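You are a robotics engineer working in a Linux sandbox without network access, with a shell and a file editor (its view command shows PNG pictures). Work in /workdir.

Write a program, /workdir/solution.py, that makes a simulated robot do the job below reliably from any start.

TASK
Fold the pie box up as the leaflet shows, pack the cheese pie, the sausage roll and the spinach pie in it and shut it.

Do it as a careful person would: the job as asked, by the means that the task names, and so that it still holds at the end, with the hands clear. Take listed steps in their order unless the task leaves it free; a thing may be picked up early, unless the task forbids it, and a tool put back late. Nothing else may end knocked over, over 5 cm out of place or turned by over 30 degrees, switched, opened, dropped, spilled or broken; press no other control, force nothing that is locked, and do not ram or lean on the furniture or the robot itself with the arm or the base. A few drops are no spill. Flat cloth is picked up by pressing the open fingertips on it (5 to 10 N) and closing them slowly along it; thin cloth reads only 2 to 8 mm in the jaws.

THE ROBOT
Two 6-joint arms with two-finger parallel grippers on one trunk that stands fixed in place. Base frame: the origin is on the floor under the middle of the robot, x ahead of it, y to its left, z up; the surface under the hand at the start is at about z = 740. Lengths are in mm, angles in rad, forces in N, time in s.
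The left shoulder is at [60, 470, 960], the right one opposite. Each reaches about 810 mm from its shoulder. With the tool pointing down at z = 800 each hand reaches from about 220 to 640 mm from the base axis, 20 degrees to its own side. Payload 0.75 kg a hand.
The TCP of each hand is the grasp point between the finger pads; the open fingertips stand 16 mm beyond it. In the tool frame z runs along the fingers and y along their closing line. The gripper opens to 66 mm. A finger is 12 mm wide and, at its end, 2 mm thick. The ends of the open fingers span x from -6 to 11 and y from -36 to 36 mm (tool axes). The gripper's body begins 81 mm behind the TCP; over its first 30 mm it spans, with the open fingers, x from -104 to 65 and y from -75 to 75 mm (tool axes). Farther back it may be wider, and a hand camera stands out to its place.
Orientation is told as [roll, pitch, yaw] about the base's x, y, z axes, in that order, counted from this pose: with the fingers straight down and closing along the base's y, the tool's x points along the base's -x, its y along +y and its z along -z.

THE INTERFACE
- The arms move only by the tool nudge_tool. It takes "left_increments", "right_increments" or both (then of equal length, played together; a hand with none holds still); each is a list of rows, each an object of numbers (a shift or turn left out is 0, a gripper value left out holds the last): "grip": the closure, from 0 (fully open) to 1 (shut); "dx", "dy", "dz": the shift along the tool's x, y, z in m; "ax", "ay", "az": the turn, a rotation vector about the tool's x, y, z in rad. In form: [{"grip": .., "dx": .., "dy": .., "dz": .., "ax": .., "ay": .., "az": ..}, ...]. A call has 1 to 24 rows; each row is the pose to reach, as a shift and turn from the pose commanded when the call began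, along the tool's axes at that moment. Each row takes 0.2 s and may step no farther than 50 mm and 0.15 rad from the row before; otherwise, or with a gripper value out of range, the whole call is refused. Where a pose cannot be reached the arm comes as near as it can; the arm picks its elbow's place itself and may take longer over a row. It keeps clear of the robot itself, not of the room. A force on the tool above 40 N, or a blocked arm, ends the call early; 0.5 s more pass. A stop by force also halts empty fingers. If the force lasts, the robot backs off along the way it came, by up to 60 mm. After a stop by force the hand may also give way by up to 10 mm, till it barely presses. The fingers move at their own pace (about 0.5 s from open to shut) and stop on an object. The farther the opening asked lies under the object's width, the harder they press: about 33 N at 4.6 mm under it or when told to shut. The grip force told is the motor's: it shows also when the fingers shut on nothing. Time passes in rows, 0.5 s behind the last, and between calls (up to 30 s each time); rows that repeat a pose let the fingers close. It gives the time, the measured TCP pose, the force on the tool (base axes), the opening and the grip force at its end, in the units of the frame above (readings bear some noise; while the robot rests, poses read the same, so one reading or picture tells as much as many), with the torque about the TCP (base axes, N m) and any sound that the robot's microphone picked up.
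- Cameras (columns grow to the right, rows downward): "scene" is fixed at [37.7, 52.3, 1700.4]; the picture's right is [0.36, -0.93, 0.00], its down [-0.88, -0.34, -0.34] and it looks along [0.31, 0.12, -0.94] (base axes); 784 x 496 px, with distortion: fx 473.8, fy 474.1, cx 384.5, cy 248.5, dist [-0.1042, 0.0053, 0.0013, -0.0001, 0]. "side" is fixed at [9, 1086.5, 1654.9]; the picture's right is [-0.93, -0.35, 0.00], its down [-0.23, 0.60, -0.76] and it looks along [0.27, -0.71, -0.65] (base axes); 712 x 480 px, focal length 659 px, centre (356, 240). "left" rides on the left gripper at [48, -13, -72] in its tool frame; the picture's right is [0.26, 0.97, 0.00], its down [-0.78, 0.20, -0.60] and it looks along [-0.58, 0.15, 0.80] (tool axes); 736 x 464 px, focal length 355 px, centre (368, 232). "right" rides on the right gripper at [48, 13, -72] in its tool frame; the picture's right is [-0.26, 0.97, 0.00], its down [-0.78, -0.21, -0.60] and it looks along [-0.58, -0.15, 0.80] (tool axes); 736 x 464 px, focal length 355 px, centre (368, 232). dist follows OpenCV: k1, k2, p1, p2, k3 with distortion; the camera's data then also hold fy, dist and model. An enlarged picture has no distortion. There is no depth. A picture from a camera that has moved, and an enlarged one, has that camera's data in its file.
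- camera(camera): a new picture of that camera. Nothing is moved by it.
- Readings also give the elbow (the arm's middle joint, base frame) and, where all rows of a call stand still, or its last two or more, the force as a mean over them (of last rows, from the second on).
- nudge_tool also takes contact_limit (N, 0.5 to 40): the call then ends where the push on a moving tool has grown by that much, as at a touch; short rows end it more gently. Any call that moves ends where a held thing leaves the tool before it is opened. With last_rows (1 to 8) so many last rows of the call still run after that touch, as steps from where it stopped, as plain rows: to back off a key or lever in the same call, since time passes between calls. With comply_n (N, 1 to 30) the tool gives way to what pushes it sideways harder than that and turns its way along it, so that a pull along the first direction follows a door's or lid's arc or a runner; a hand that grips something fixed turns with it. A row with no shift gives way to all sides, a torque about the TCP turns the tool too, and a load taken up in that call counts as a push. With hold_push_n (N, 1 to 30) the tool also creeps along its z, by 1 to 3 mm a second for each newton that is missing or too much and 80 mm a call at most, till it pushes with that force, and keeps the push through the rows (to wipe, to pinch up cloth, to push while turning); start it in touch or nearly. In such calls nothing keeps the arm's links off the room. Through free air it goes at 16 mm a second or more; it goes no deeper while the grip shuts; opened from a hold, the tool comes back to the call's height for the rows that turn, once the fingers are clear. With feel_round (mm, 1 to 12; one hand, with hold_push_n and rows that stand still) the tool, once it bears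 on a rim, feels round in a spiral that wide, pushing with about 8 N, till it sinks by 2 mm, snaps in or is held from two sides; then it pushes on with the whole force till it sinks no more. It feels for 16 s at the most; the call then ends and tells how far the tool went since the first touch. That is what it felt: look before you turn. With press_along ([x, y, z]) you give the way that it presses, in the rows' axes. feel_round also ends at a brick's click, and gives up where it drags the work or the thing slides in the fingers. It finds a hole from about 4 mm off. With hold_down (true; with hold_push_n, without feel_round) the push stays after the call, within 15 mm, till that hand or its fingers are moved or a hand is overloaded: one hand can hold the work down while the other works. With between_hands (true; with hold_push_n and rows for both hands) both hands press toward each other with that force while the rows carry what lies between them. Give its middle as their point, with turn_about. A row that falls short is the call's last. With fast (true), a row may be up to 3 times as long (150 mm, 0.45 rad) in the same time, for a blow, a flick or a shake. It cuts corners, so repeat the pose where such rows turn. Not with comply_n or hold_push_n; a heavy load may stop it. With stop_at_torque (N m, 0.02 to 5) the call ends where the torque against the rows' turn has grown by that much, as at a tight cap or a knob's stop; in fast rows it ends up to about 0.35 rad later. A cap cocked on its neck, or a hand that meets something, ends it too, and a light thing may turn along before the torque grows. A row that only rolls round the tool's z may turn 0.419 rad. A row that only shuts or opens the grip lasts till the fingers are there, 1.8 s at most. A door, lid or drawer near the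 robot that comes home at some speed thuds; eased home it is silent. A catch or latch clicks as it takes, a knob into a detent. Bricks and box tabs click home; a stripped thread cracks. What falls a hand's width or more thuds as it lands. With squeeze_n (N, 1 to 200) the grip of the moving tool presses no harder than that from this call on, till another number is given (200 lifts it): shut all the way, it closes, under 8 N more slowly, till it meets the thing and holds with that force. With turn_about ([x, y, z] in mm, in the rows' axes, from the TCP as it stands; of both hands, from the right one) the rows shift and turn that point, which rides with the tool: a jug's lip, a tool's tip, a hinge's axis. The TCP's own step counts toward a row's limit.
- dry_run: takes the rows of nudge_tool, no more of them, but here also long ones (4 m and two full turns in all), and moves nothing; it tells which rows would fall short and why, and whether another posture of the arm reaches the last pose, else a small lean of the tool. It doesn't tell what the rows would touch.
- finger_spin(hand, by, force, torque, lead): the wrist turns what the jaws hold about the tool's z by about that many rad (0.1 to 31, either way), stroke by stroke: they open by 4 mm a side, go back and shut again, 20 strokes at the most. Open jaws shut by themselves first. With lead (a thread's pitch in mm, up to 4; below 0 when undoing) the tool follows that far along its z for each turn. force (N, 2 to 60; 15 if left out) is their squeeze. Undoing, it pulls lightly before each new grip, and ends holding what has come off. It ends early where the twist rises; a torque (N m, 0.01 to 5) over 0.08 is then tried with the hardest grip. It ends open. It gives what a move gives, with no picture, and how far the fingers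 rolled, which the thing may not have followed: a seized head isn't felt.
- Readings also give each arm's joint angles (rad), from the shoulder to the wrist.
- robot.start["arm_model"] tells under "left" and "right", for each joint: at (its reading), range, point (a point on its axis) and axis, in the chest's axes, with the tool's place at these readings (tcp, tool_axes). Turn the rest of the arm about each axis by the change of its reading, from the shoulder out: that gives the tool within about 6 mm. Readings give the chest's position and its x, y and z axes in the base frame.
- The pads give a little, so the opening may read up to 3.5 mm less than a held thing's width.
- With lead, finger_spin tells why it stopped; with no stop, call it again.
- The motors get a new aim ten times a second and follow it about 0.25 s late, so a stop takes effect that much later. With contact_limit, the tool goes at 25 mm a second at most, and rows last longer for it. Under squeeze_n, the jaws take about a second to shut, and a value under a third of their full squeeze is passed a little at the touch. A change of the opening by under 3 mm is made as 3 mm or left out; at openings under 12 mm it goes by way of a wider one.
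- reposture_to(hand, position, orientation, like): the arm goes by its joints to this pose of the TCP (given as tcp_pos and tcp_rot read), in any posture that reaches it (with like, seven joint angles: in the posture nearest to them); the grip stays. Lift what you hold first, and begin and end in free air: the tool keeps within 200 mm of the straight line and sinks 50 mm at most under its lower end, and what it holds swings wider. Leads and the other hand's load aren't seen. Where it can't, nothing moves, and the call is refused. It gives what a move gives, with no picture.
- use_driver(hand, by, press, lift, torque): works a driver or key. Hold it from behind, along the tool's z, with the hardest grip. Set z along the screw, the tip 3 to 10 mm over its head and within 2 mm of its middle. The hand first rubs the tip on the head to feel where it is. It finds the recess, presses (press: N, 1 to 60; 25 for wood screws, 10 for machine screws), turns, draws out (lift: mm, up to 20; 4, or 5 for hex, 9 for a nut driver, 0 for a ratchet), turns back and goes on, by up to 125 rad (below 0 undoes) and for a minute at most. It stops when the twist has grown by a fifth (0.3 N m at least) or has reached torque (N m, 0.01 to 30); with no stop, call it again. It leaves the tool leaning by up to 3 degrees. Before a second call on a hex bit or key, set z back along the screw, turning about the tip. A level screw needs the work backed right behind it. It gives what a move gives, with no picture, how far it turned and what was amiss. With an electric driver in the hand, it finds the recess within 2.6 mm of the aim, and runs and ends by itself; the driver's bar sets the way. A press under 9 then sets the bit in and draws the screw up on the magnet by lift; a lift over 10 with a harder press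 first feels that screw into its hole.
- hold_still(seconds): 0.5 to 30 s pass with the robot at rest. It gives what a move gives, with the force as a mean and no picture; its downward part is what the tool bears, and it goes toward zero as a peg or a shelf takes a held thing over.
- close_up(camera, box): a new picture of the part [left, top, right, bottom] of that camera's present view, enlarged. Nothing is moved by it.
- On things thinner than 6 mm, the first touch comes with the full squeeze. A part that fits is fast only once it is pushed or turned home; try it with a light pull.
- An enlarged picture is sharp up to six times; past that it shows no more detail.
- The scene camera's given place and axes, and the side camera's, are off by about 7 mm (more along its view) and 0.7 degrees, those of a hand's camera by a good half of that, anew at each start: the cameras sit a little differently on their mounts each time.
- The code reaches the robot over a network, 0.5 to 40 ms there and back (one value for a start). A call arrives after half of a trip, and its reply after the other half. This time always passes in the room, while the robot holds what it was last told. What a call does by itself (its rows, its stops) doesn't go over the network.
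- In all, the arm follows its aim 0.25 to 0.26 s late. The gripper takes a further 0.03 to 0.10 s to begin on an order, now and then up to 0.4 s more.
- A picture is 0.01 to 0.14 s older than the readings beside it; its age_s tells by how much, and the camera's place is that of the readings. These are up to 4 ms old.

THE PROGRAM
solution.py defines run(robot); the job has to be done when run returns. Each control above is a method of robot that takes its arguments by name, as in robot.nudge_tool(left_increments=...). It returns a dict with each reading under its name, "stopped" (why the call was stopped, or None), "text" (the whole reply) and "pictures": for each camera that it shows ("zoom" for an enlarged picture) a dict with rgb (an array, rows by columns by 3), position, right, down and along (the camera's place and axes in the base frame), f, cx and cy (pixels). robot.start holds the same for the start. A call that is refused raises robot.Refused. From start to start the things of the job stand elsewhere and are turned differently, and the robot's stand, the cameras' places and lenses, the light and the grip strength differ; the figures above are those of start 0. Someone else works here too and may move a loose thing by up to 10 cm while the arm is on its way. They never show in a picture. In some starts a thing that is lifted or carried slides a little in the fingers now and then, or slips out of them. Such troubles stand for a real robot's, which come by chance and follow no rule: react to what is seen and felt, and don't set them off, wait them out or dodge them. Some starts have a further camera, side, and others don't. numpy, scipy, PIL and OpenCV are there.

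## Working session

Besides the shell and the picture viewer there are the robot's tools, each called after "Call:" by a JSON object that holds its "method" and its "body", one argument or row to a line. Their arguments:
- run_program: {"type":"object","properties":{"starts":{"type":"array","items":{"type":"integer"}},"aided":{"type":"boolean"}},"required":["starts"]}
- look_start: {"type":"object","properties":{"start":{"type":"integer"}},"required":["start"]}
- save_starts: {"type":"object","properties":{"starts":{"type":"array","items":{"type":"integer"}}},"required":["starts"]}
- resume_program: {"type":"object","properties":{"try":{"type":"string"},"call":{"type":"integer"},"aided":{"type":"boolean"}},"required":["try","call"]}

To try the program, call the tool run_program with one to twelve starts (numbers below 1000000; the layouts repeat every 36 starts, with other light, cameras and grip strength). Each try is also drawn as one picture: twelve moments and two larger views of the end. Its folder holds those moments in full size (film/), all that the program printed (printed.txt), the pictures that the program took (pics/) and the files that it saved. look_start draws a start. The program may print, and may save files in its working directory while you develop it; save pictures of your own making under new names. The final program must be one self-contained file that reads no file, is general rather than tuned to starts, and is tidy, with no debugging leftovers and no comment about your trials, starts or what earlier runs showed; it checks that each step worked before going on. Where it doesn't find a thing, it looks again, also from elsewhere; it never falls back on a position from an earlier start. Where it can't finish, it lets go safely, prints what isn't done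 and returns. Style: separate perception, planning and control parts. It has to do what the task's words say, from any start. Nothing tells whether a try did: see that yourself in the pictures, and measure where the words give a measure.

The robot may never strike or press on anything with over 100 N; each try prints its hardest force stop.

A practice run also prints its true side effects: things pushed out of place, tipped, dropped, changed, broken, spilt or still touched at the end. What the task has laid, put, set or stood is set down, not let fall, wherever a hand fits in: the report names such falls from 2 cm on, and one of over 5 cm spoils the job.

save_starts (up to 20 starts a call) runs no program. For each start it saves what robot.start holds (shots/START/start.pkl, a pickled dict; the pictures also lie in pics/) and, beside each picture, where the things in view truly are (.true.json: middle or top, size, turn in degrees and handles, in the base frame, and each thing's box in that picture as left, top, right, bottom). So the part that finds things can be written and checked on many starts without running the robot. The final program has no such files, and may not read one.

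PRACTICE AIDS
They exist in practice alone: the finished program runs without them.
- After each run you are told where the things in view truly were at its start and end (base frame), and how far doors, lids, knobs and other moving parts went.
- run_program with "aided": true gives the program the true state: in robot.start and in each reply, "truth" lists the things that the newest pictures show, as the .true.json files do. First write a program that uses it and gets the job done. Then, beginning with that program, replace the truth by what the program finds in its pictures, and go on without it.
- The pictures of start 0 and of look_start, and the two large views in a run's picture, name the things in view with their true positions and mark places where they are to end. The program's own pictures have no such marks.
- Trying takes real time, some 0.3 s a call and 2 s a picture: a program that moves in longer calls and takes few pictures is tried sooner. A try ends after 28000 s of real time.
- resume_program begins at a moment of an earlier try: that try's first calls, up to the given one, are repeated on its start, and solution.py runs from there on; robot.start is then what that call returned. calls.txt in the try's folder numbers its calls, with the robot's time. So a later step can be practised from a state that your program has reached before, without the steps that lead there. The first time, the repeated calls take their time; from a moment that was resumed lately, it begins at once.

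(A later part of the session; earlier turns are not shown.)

View /workdir/runs/083_start60/film.png

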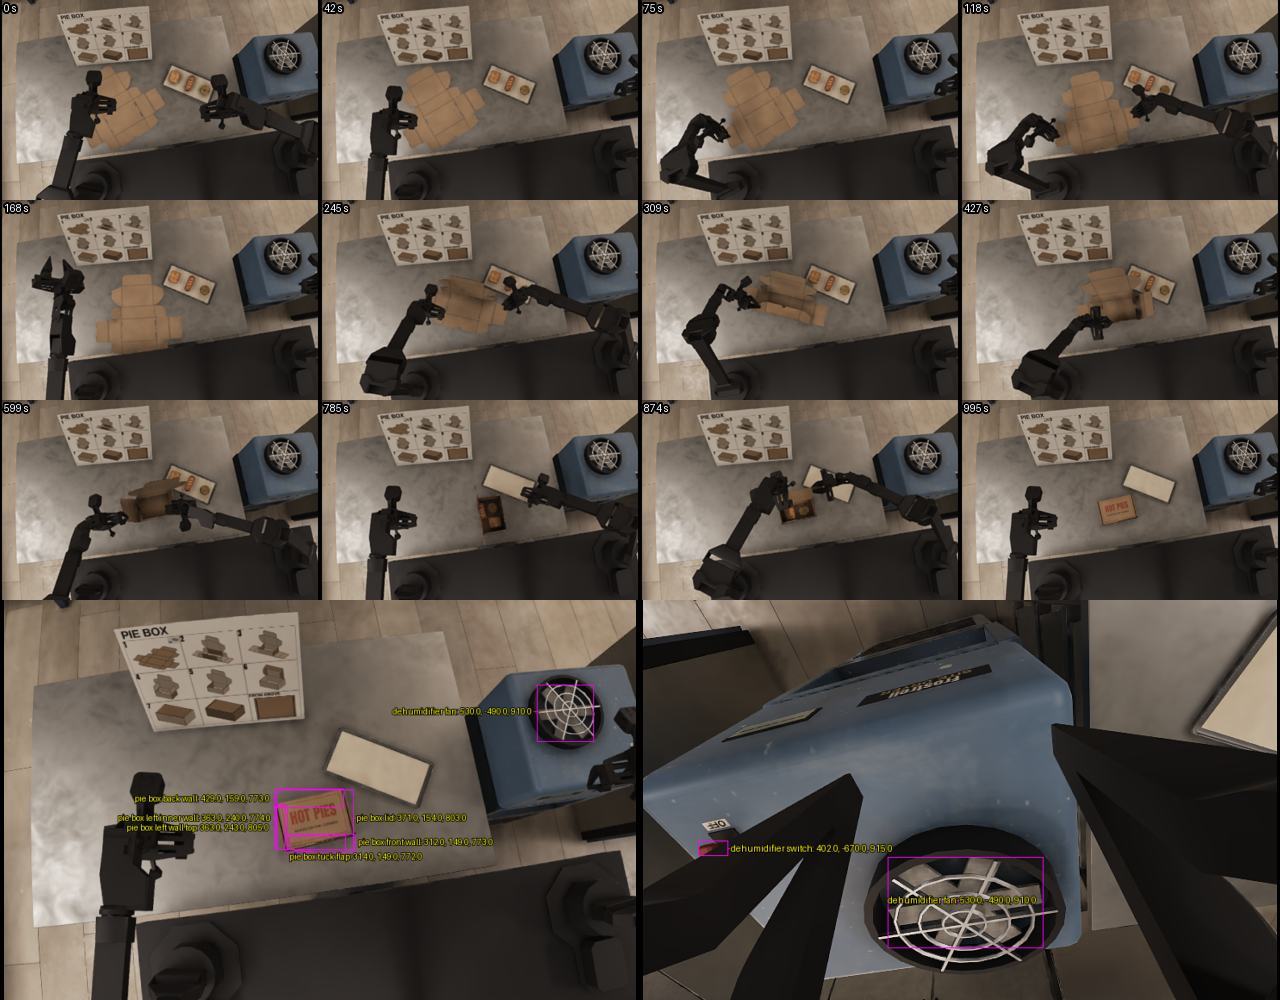

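```bash
cd /workdir && ls -la /tmp/*.txt /tmp/sol.py fkb; ps aux | grep -c fake2; awk '/== raise the back/,/== raise the front/' runs/083_start57/log.txt | cut -c1-170 | head -90
```

```text
-rw-r--r-- 1 agent agent   1224 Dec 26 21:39 /tmp/a.txt
-rw-r--r-- 1 agent agent   1012 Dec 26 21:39 /tmp/b.txt
-rw-r--r-- 1 agent agent    342 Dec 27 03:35 /tmp/fa.txt
-rw-r--r-- 1 agent agent    269 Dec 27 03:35 /tmp/fb.txt
-rw-r--r-- 1 agent agent      0 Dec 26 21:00 /tmp/log.txt
-rw-r--r-- 1 agent agent   1085 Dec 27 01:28 /tmp/s0.txt
-rw-r--r-- 1 agent agent 129514 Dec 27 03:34 /tmp/sol.py
-rw-r--r-- 1 agent agent   1488 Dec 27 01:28 /tmp/w0.txt
-rw-r--r-- 1 agent agent    103 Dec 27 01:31 /tmp/w1.txt
-rw-r--r-- 1 agent agent    168 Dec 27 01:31 /tmp/w2.txt
-rwxr-xr-x 1 agent agent    167 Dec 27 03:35 fkb
1
== raise the back wall  #38 t81 cpu10 box(425,272,-82)  
  look #42 v2 ag0.96/437 0.6s d[-1 -8 -0] r[-0 -0 0] 
    #46 t112 l[-188 -7 4] w0 F[-1 1 10] r[107 -100 1] w0 F[0 -1 9] box(390,253,-92)  tray[463 -58 744]/-102/0 
    #47 t113 l[-191 -4 49] w0 F[-0 3 -3] r[116 -102 23] w0 F[-6 3 -3] box(384,250,-91)  tray[463 -58 744]/-102/0 
  look #49 v2 ag0.93/431 0.7s d[1 -7 -0] r[-0 0 0] 
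  look #53 v2 ag0.93/434 0.6s d[1 -7 -0] r[-0 0 0] 
    #55 t118 r[220 -18 46] w38 F[8 -5 1] box(384,250,-91)  tray[461 -64 744]/-99/0 
    #57 t121 r[232 -18 3] w3 F[6 -3 3] box(388,259,-92)  tray[461 -61 744]/-101/0 
    #58 t122 r[234 -19 11] w3 F[-2 1 -5] box(388,259,-92)  tray[458 -64 748]/-101/2 
    #60 t125 l[-185 -16 4] w0 F[0 -3 8] box(388,259,-92)  tray[458 -64 749]/-101/2 
    #61 t130 l[-191 -16 4] w0 F[-0 -2 11] box(391,292,-92)  tray[458 -63 750]/-101/3 
    #62 t131 l[-190 -17 53] w0 F[-0 3 -2] box(390,292,-92)  tray[458 -63 750]/-102/3 
  look #63 v1 ag0.98/389 0.6s d[2 -7 -0] r[-0 0 0] 
    #64 t133 r[264 -19 4] w3 F[-2 1 6] box(390,292,-92)  tray[459 -62 744]/-102/0 
    #65 t135 r[264 -19 3] w38 F[-1 0 -1] box(390,292,-92)  tray[459 -63 744]/-102/0 
  look #73 v2 ag0.98/470 0.8s d[2 -7 -0] r[-0 -0 0] 
    #77 t165 l[-181 -6 4] w0 F[-2 1 9] r[211 -59 1] w0 F[4 0 10] box(355,246,-102)  tray[459 -63 744]/-102/0 
    #78 t166 l[-180 -5 48] w0 F[-1 3 -2] r[220 -62 33] w0 F[-4 1 -3] box(351,246,-101)  tray[459 -63 744]/-102/0 
  look #80 v2 ag0.93/511 0.8s d[2 -6 -0] r[-0 -0 -0] 
  look #84 v2 ag0.94/524 0.6s d[2 -6 -0] r[-0 -0 -0] 
    #86 t173 r[213 48 46] w38 F[-1 1 1] box(351,246,-101)  tray[457 -70 744]/-99/0 
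    #88 t176 r[226 47 3] w3 F[2 -2 3] box(355,259,-101)  tray[456 -63 744]/-101/0 
    #89 t177 r[231 46 11] w3 F[-4 1 -5] box(355,259,-101)  tray[454 -66 748]/-102/2 
    #90 t177 l[-180 -9 11] w0 F[0 -3 2] box(355,259,-101)  tray[454 -67 749]/-102/2 
    #91 t180 l[-180 -9 4] w0 F[1 -4 10] box(355,259,-101)  tray[454 -66 749]/-102/3 
    #92 t184 l[-186 -10 4] w0 F[-2 -3 9] box(361,293,-100)  tray[454 -66 750]/-102/3 
  look #94 v1 ag0.94/363 0.5s d[3 -7 -0] r[-0 0 -0] 
    #95 t188 r[262 44 3] w3 F[-2 0 1] box(361,293,-100)  tray[455 -65 744]/-102/0 
    #96 t189 r[263 43 3] w37 F[6 -2 4] box(361,293,-100)  tray[455 -66 744]/-102/0 
  look #104 v2 ag0.96/499 0.6s d[2 -7 -0] r[-0 -0 -0] 
    #108 t219 l[-183 -9 4] w0 F[-1 -3 11] r[211 -43 2] w0 F[4 -1 8] box(358,258,-97)  tray[455 -66 744]/-102/0 
    #109 t220 l[-186 -14 48] w0 F[-1 1 -1] r[218 -45 33] w0 F[-3 2 -3] box(357,255,-97)  tray[455 -66 744]/-102/0 
  look #111 v2 ag0.92/457 0.9s d[2 -7 -0] r[-0 -0 1] 
  look #115 v2 ag0.93/462 0.7s d[2 -7 -0] r[-0 -0 1] 
    #119 t229 r[230 25 3] w3 F[-3 2 5] box(357,255,-97)  tray[455 -67 744]/-102/0 
    #120 t230 r[233 24 12] w3 F[-7 3 -5] box(357,255,-97)  tray[452 -70 749]/-102/3 
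    #123 t236 l[-197 -8 4] w0 F[-2 -0 10] box(359,271,-96)  tray[452 -70 750]/-102/3 
  look #125 v1 ag0.94/364 0.5s d[2 -7 -0] r[-0 0 -0] 
    #126 t239 r[247 20 3] w3 F[-1 2 5] box(359,271,-96)  tray[452 -69 744]/-102/0 
  look #135 v2 ag0.94/469 0.7s d[2 -7 -0] r[-0 -0 -0] 
    #139 t260 l[-188 -7 4] w0 F[-1 -1 10] r[207 -46 2] w0 F[7 -3 10] box(357,254,-96)  tray[452 -69 744]/-102/0 
    #140 t261 l[-188 -11 49] w0 F[-1 2 -2] r[213 -49 34] w0 F[-4 3 -3] box(356,253,-96)  tray[452 -69 744]/-102/0 
  look #142 v2 ag0.93/468 0.9s d[2 -7 -0] r[-0 -0 0] 
  look #146 v2 ag0.93/466 0.7s d[2 -7 -0] r[-0 -0 0] 
    #151 t272 r[251 -10 11] w3 F[-2 2 -4] box(356,253,-96)  tray[451 -72 748]/-102/2 
    #152 t273 l[-193 -7 10] w0 F[-0 -3 2] box(356,253,-96)  tray[451 -71 748]/-102/2 
    #153 t275 l[-193 -6 4] w0 F[-0 -4 9] box(356,253,-96)  tray[451 -71 749]/-102/2 
    #154 t278 l[-199 -9 4] w0 F[-2 -1 9] box(359,268,-96)  tray[451 -71 749]/-102/2 
  look #160 v5 ag0.18/87 5.1s d[2 -8 0] r[-0 0 0] 
    #161 t286 r[264 -13 3] w3 F[7 -4 4] box(359,268,-96)  tray[450 -70 744]/-102/0 
  look #170 v2 ag0.94/454 0.6s d[2 -7 -0] r[-0 0 0] 
    #174 t306 l[-187 -10 4] w0 F[1 -2 12] r[112 -96 1] w0 F[5 -2 7] box(355,252,-97)  tray[450 -70 744]/-102/0 
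    #175 t308 l[-190 -9 51] w0 F[-0 3 -3] r[118 -98 27] w0 F[-8 2 -2] box(353,249,-96)  tray[450 -70 744]/-102/0 
  look #177 v2 ag0.93/441 0.6s d[1 -7 0] r[-0 0 -0] 
  look #183 v2 ag0.92/406 0.6s d[1 -7 -0] r[-0 -0 -0] 
  look #188 v2 ag0.87/356 0.5s d[1 -7 -0] r[-0 -0 -0] 
    #194 t334 l[-79 72 35] w66 F[-3 -4 1] box(353,249,-96) LBE=16 tray[450 -70 744]/-102/0 
  look #197 v2 ag0.90/430 0.9s d[1 -7 -0] r[-0 -0 -0] 
  look #205 v2 ag0.94/535 0.5s d[1 -7 -0] r[-0 0 -0] 
    #207 t358 l[-103 82 21] w44 F[-1 5 -3] box(352,248,-96) LBE=24 tray[450 -70 744]/-102/0 
    #208 t359 l[-105 78 20] w1 F[-0 5 0] box(353,251,-97) LBE=41 tray[450 -70 744]/-102/0 
    #209 t360 l[-104 80 19] w1 F[-0 5 -0] box(353,251,-96) LBE=41 tray[450 -70 744]/-102/0 
    #210 t362 l[-110 65 30] w1 F[-1 4 -2] box(352,250,-96) BW=42 LBE=24 
    #211 t365 l[-111 53 31] w1 F[0 -0 2] box(351,250,-96) BW=87 
  look #213 v2 ag0.71/384 0.9s d[3 -6 3] r[2 -2 -0] RFE-4 
    #214 t368 l[-110 51 31] w1 F[1 -4 3] box(433,259,-105) BW=88 
    #215 t371 l[-109 38 29] w1 F[-2 4 -3] box(434,258,-104) BW=134 LBE=-22 
    #216 t373 l[-109 35 23] w3 F[-1 4 1] box(432,256,-104) z3 tilt3 BW=145 LBE=-25 RBE=-8 
    #217 t383 box(430,256,-105) z7 tilt4 BW=148 LBE=-28 RBE=-20 
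    #218 t386 l[-109 41 26] w1 F[2 -3 3] box(421,270,-115) z13 tilt4 BW=106 LBE=6 RBE=-8 
    #219 t388 l[-110 44 30] w28 F[-1 1 0] box(420,272,-115) BW=92 RBE=-8 
    #220 t389 l[-152 35 52] w28 F[-0 -0 -2] box(418,274,-114) BW=87 RBE=-8 
  look #224 v1 ag0.98/352 0.7s d[3 -6 -0] r[-0 -0 1] 
== raise the front wall  #224 t397 cpu69 box(418,274,-114) BW=87 RBE=-8 
```

```bash
cd /workdir && which setsid nohup nice; ls runs/083_start57/pics | grep -E "^(15[4-9]|16[01]).*png"; python3 - <<'E'
import cv2,numpy as np,glob
fs=[f for n in (156,157,158,159,160,161) for f in glob.glob('/workdir/runs/083_start57/pics/%d_zoom.png'%n)]
ims=[cv2.resize(cv2.imread(f),(520,330)) for f in fs[:4]]
while len(ims)<4: ims.append(ims[0]*0)
cv2.imwrite('/tmp/m.png',np.vstack([np.hstack(ims[:2]),np.hstack(ims[2:])]))
E
sed -n 150,319p src/f_see.py | grep -n "trusted" -B12 -A6 | head -60
```

```text
/bin/nohup
/bin/nice
156_zoom.png
160_zoom.png
161_zoom.png
50-        return slice(first, first + 3)
51-
52-    @property
53-    def box(self):
54-        return self.box_at(self.x)
55-
56-    @property
57-    def agreement(self):
58-        """The share of the outline in view that is found where it should be."""
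59-        return self.matched / (self.matched + self.missed + 3)
60-
61-    @property
62:    def trusted(self):
63-        return self.agreement >= 0.6
64-
65-    def cover(self, x):
66-        shapes = outlines(self.box_at(x))
67-        return sum(view.cover(shapes, view.coarse_vote) for view in self.views) - 25 * np.sum((x / self.doubt) ** 2)
68-which: no setsid in (/usr/local/sbin:/usr/local/bin:/usr/sbin:/usr/bin:/sbin:/bin)
```

View /tmp/m.png

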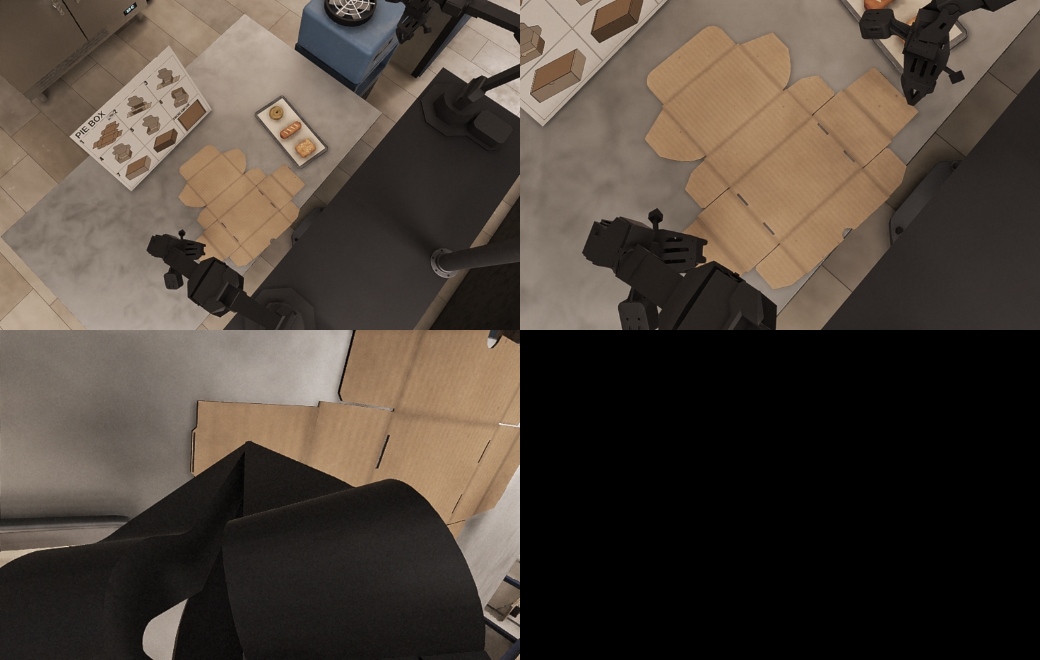

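```bash
cd /workdir && rm -f /tmp/b1.txt; (nohup ./fkb /tmp/b1.txt 1 $(seq 0 31) > /dev/null 2>&1 &); cat dev/showlook.py dev/looks.py | cut -c1-260; sed -n 150,319p src/f_see.py
```

```text
import sys
exec(open('/workdir/dev/looks.py').read())
spec,n=sys.argv[1],int(sys.argv[2])
L=[L for L in looks(spec) if L['n']==n][0]
P,V=views(L); ims=[]
for p,v in zip(P,V):
    im=p['rgb'][...,::-1].copy()
    for key,col in (('got',(0,0,255)),('truth',(0,255,0))):
        if key=='truth' and len(sys.argv)<4: continue
        if not L[key]: continue
        e=Edges(unraw(L[key]),v)
        for px,o in zip(v.project(e.points),e.outer): cv2.circle(im,tuple(np.int32(px)),1,col if o else (255,0,0),-1)
    ims.append(cv2.resize(im,None,fx=700/im.shape[1],fy=700/im.shape[1],interpolation=cv2.INTER_AREA))
H=max(i.shape[0] for i in ims); ims=[np.vstack([i,np.zeros((H-i.shape[0],700,3),np.uint8)]) for i in ims]
while len(ims)%2 and len(ims)>1: ims.append(ims[0]*0)
cv2.imwrite('/tmp/look.png',np.vstack([np.hstack(ims[i:i+2]) for i in range(0,len(ims),2)]))
# offline access to recorded looks
exec(open('/workdir/dev/tsee.py').read()); exec(open('/workdir/src/g2_eyes.py').read())
import os
SH={n:{'front':'FW','back':'BW','lid':'LID','tuck':'TK'}.get(n) or ''.join(w[0] for w in n.split()).upper() for n in PANELS}
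def fv(v,p=0): return '[%s]'%' '.join('%.*f'%(p,x) for x in v)
def unraw(r): return Box(Pose(r[0],r[1]),r[2])
def rundirs(spec):
    "62 or 62:5"
    r,_,s=str(spec).partition(':'); return sorted(glob.glob('/workdir/runs/%03d_start%s'%(int(r),s or '*')))
def looks(spec):
    for d in rundirs(spec):
        for L in pickle.load(open(d+'/rec.pkl','rb'))['looks']: L['dir']=d; L['n']=L['pics'][-1]['n']; yield L
def views(L):
    M=picmap(L['dir']); P=[load(M[m['n']]) for m in L['pics']]
    return P,[View(p,Pose(m['p'],m['R']),m['focus'],m['slack'],m.get('far',2000)) for p,m in zip(P,L['pics'])]

def picmap(d):
    n=[int(l.split()[0]) for l in open(d+'/calls.txt') if 'close_up' in l]; f=sorted(glob.glob(d+'/pics/*_zoom.png'),key=lambda x:int(os.path.basename(x).split('_')[0]))
    M=dict(zip(n[len(n)-len(f):],f)); want=[m['n'] for L in pickle.load(open(d+'/rec.pkl','rb'))['looks'] for m in L['pics']]
    o=max(range(6),key=lambda o:sum(w+o in M for w in want)); return {k-o:v for k,v in M.items()}

def hanging_on(name):
    """The numbers of a panel and of all that hang on it."""
    names = {name}
    for other, panel in PANELS.items():
        if panel.parent in names:
            names.add(other)
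    return [number for number, other in enumerate(PANELS) if other in names]


def climb(score, x, strides):
    """Changes one unknown at a time by its stride, for as long as the score grows."""
    best = score(x)
    for _ in range(8):
        before = best
        for i, stride in strides.items():
            for change in (stride, -stride):
                trial = x + change * np.eye(len(x))[i]
                value = score(trial)
                if value > best:
                    best, x = value, trial
                    break
        if best == before:
            break
    return x


class Fit:
    """Fits the box to views. Its pose may be off by so many mm and by so many rad about a point of its own, the pivot;
    each crease may be off by so many degrees."""

    def __init__(self, views, box, pose_doubt, doubts, pivot=(0, 0, 0)):
        self.views, self.prior, self.pivot = views, box, box.pose(pivot)
        self.names = [name for name in PANELS if doubts.get(name)]
        shifts = [view.slack for view in views for _ in range(3)]
        self.doubt = np.maximum(np.r_[pose_doubt, [doubts[name] for name in self.names], shifts], 1e-6)
        self.x = np.zeros(len(self.doubt))
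        self.creases = {name: 6 + i for i, name in enumerate(self.names)}
        self.covariance, self.matched, self.missed = np.diag(self.doubt ** 2), 0, 0

    def box_at(self, x, view=None):
        """The box for these unknowns; for a view, moved by as much as that view's camera is off."""
        pose = Pose(self.pivot + x[:3], turn(x[3:6])) @ (self.prior.pose + -self.pivot)
        if view is not None:
            pose += x[self.shift_of(view)]
        return Box(pose, {**self.prior.angles, **{n: self.prior.angles[n] + x[i] for n, i in self.creases.items()}})

    def shift_of(self, view):
        first = 6 + len(self.names) + 3 * self.views.index(view)
        return slice(first, first + 3)

    @property
    def box(self):
        return self.box_at(self.x)

    @property
    def agreement(self):
        """The share of the outline in view that is found where it should be."""
        return self.matched / (self.matched + self.missed + 3)

    @property
    def trusted(self):
        return self.agreement >= 0.6

    def cover(self, x):
        shapes = outlines(self.box_at(x))
        return sum(view.cover(shapes, view.coarse_vote) for view in self.views) - 25 * np.sum((x / self.doubt) ** 2)

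    def shading(self, x):
        score = 0.0
        for view in self.views:
            edges = Edges(self.box_at(x, view), view, 2)
            _, strength, clear = edges.responses(view, 1.5)
            score += np.sum((strength.max(1, initial=0) - 0.35)[clear])
        return score

    def climb(self, indices, steps):
        lever = np.r_[1, 1, 1, 150, 150, 150, [rad(150) if name in ("back", "lid") else rad(70) for name in self.names]]
        for step in steps:
            self.x = climb(self.cover, self.x, {i: step / lever[i] for i in indices if step / lever[i] < 2 * self.doubt[i]})

    def scan(self, name, edges=True):
        """Tries a crease at all angles that it may have."""
        i, angle = self.creases[name], self.prior.angles[name]
        step = 1.5 if name in ("back", "lid", "front") and edges else 3.0
        best = -np.inf, self.x
        for change in np.arange(max(-2.5 * self.doubt[i], -6 - angle), min(2.5 * self.doubt[i], 140 - angle), step):
            x = self.x.copy()
            x[i] = change
            best = max(best, (self.cover(x) / 40 + (self.shading(x) if edges else 0), x), key=lambda pair: pair[0])
        self.x = best[1]

    def slopes(self, edges, view):
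        """How far each edge point moves across the sight with each unknown."""
        J = np.zeros((len(edges.points), len(self.x)))
        J[:, :3] = J[:, self.shift_of(view)] = edges.across
        J[:, 3:6] = np.cross(edges.points - self.pivot - self.x[:3], edges.across)
        for name, i in self.creases.items():
            number, panel = list(PANELS).index(name), PANELS[name]
            frame = Pose(edges.p[number], edges.R[number])
            moved = np.cross(frame.R @ panel.axis, edges.points - frame(panel.pivot))
            J[:, i] = (moved * edges.across).sum(1) * rad(1) * np.isin(edges.owners, hanging_on(name))
        return J

    def refine(self, reaches, without=()):
        """Draws the box's edges to the nearest edges in the views, searching ever less far."""
        skipped = [number for name in without for number in hanging_on(name)]
        for reach in reaches:
            rows, self.matched, self.missed = [], 0, 0
            for view in self.views:
                edges = Edges(self.box_at(self.x, view), view)
                offsets, strength, clear = edges.responses(view, reach)
                clear &= ~np.isin(edges.owners, skipped)
                strength = strength * np.exp(-0.5 * (offsets / reach) ** 2)
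                peak = strength.max(1, initial=0)
                hill = np.maximum(strength - 0.6 * peak[:, None], 0)
                hill *= np.abs(offsets - offsets[strength.argmax(1)][:, None]) < 3.5 * (offsets[1] - offsets[0])
                found = hill @ offsets / (hill.sum(1) + 1e-9)
                good = clear & (peak > 0.3)
                weight = np.where(edges.outer, 1.0, 0.25) / max(1.0, view.scale / 0.7) ** 2
                rows.append(np.c_[self.slopes(edges, view), found, weight][good])
                self.matched += int(np.sum(good & edges.outer))
                self.missed += int(np.sum(clear & ~good & edges.outer))
            rows = np.vstack(rows)
            J, found, step = rows[:, :-2] * self.doubt, rows[:, -2], np.zeros(len(self.x))
            for _ in range(4):
                weight = rows[:, -1] / (1 + ((found - J @ step) / (0.3 * reach)) ** 2)
                scaled = np.linalg.inv((J.T * weight) @ J + np.eye(len(step)))
                step = scaled @ (J.T @ (weight * found) - self.x / self.doubt)
            self.x, self.covariance = self.x + step * self.doubt, scaled * np.outer(self.doubt, self.doubt)

    def solve(self):
        moving = [i for i in range(6 + len(self.names)) if self.doubt[i] > 1e-5]
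        unsure = [name for name, i in self.creases.items() if self.doubt[i] >= 8]
        self.climb([i for i in moving if i < 6], (32, 16, 8))
        for name in unsure:
            self.scan(name, edges=False)
        self.climb(moving, (8, 4, 2))
        small = [name for name in unsure if name not in ("back", "front")]
        if small:
            self.refine((5, 3), without=small)
        for name in small:
            self.scan(name)
        self.refine((5, 4, 3, 2.5, 2, 2))
        return self


def lying(mm, degrees):
    """The doubt about the pose of a box that lies on the table."""
    return vec(mm, mm, 0, 0, 0, rad(degrees))


def floating(mm, degrees):
    return vec(mm, mm, mm, *[rad(degrees)] * 3)


def find_box(view, angles, doubts):
    """Searches the whole table for a box with its creases at about these angles."""
    low, high = (200, -350), (620, 560)
    card = np.pad(np.maximum(view.vote[20:-20, 20:-20], 0), 20)
    mass = cv2.GaussianBlur(view.from_above(card, low, high, TABLE + 10, 10), (0, 0), 7)
    middle = np.add(low, 10 * np.array(np.unravel_index(mass.argmax(), mass.shape)))
    own_middle = np.mean([shape.mean(0) for shape in outlines(Box(Pose(), angles))], 0)
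    fits = []
    for yaw in rad(np.arange(0, 360, 20)):
        pose = on_table(*(middle - (turn((0, 0, yaw)) @ own_middle)[:2]), yaw)
        fits.append(Fit([view], Box(pose, angles), lying(100, 40), doubts))
        fits[-1].climb((0, 1), (30, 15))
    best = sorted(fits, key=lambda fit: -fit.cover(fit.x))[:4]
    return max((fit.solve() for fit in best), key=lambda fit: fit.matched - fit.missed)
```

```bash
cd /workdir; ls; wc -l src/*.py; cat /tmp/b1.txt | tail -60; ps aux | grep -c python
```

```text
__pycache__
dev
fk
fkb
lg
mk
ov
parts.py
pics
rec.pkl
runs
shots
show.py
solution.py
src
st
start0
t.py
   138 src/a_geo.py
    88 src/b_box.py
   128 src/c_arm.py
   132 src/d_space.py
   166 src/e_motion.py
   319 src/f_see.py
    71 src/g2_eyes.py
   183 src/g_find.py
   325 src/h_moves.py
   329 src/i_plan.py
   143 src/j_hands.py
   691 src/k_job.py
  2713 total
0 y276 ty43 views right 4 t763 cpu26
1 y167 ty-115 t702 cpu18
3
```

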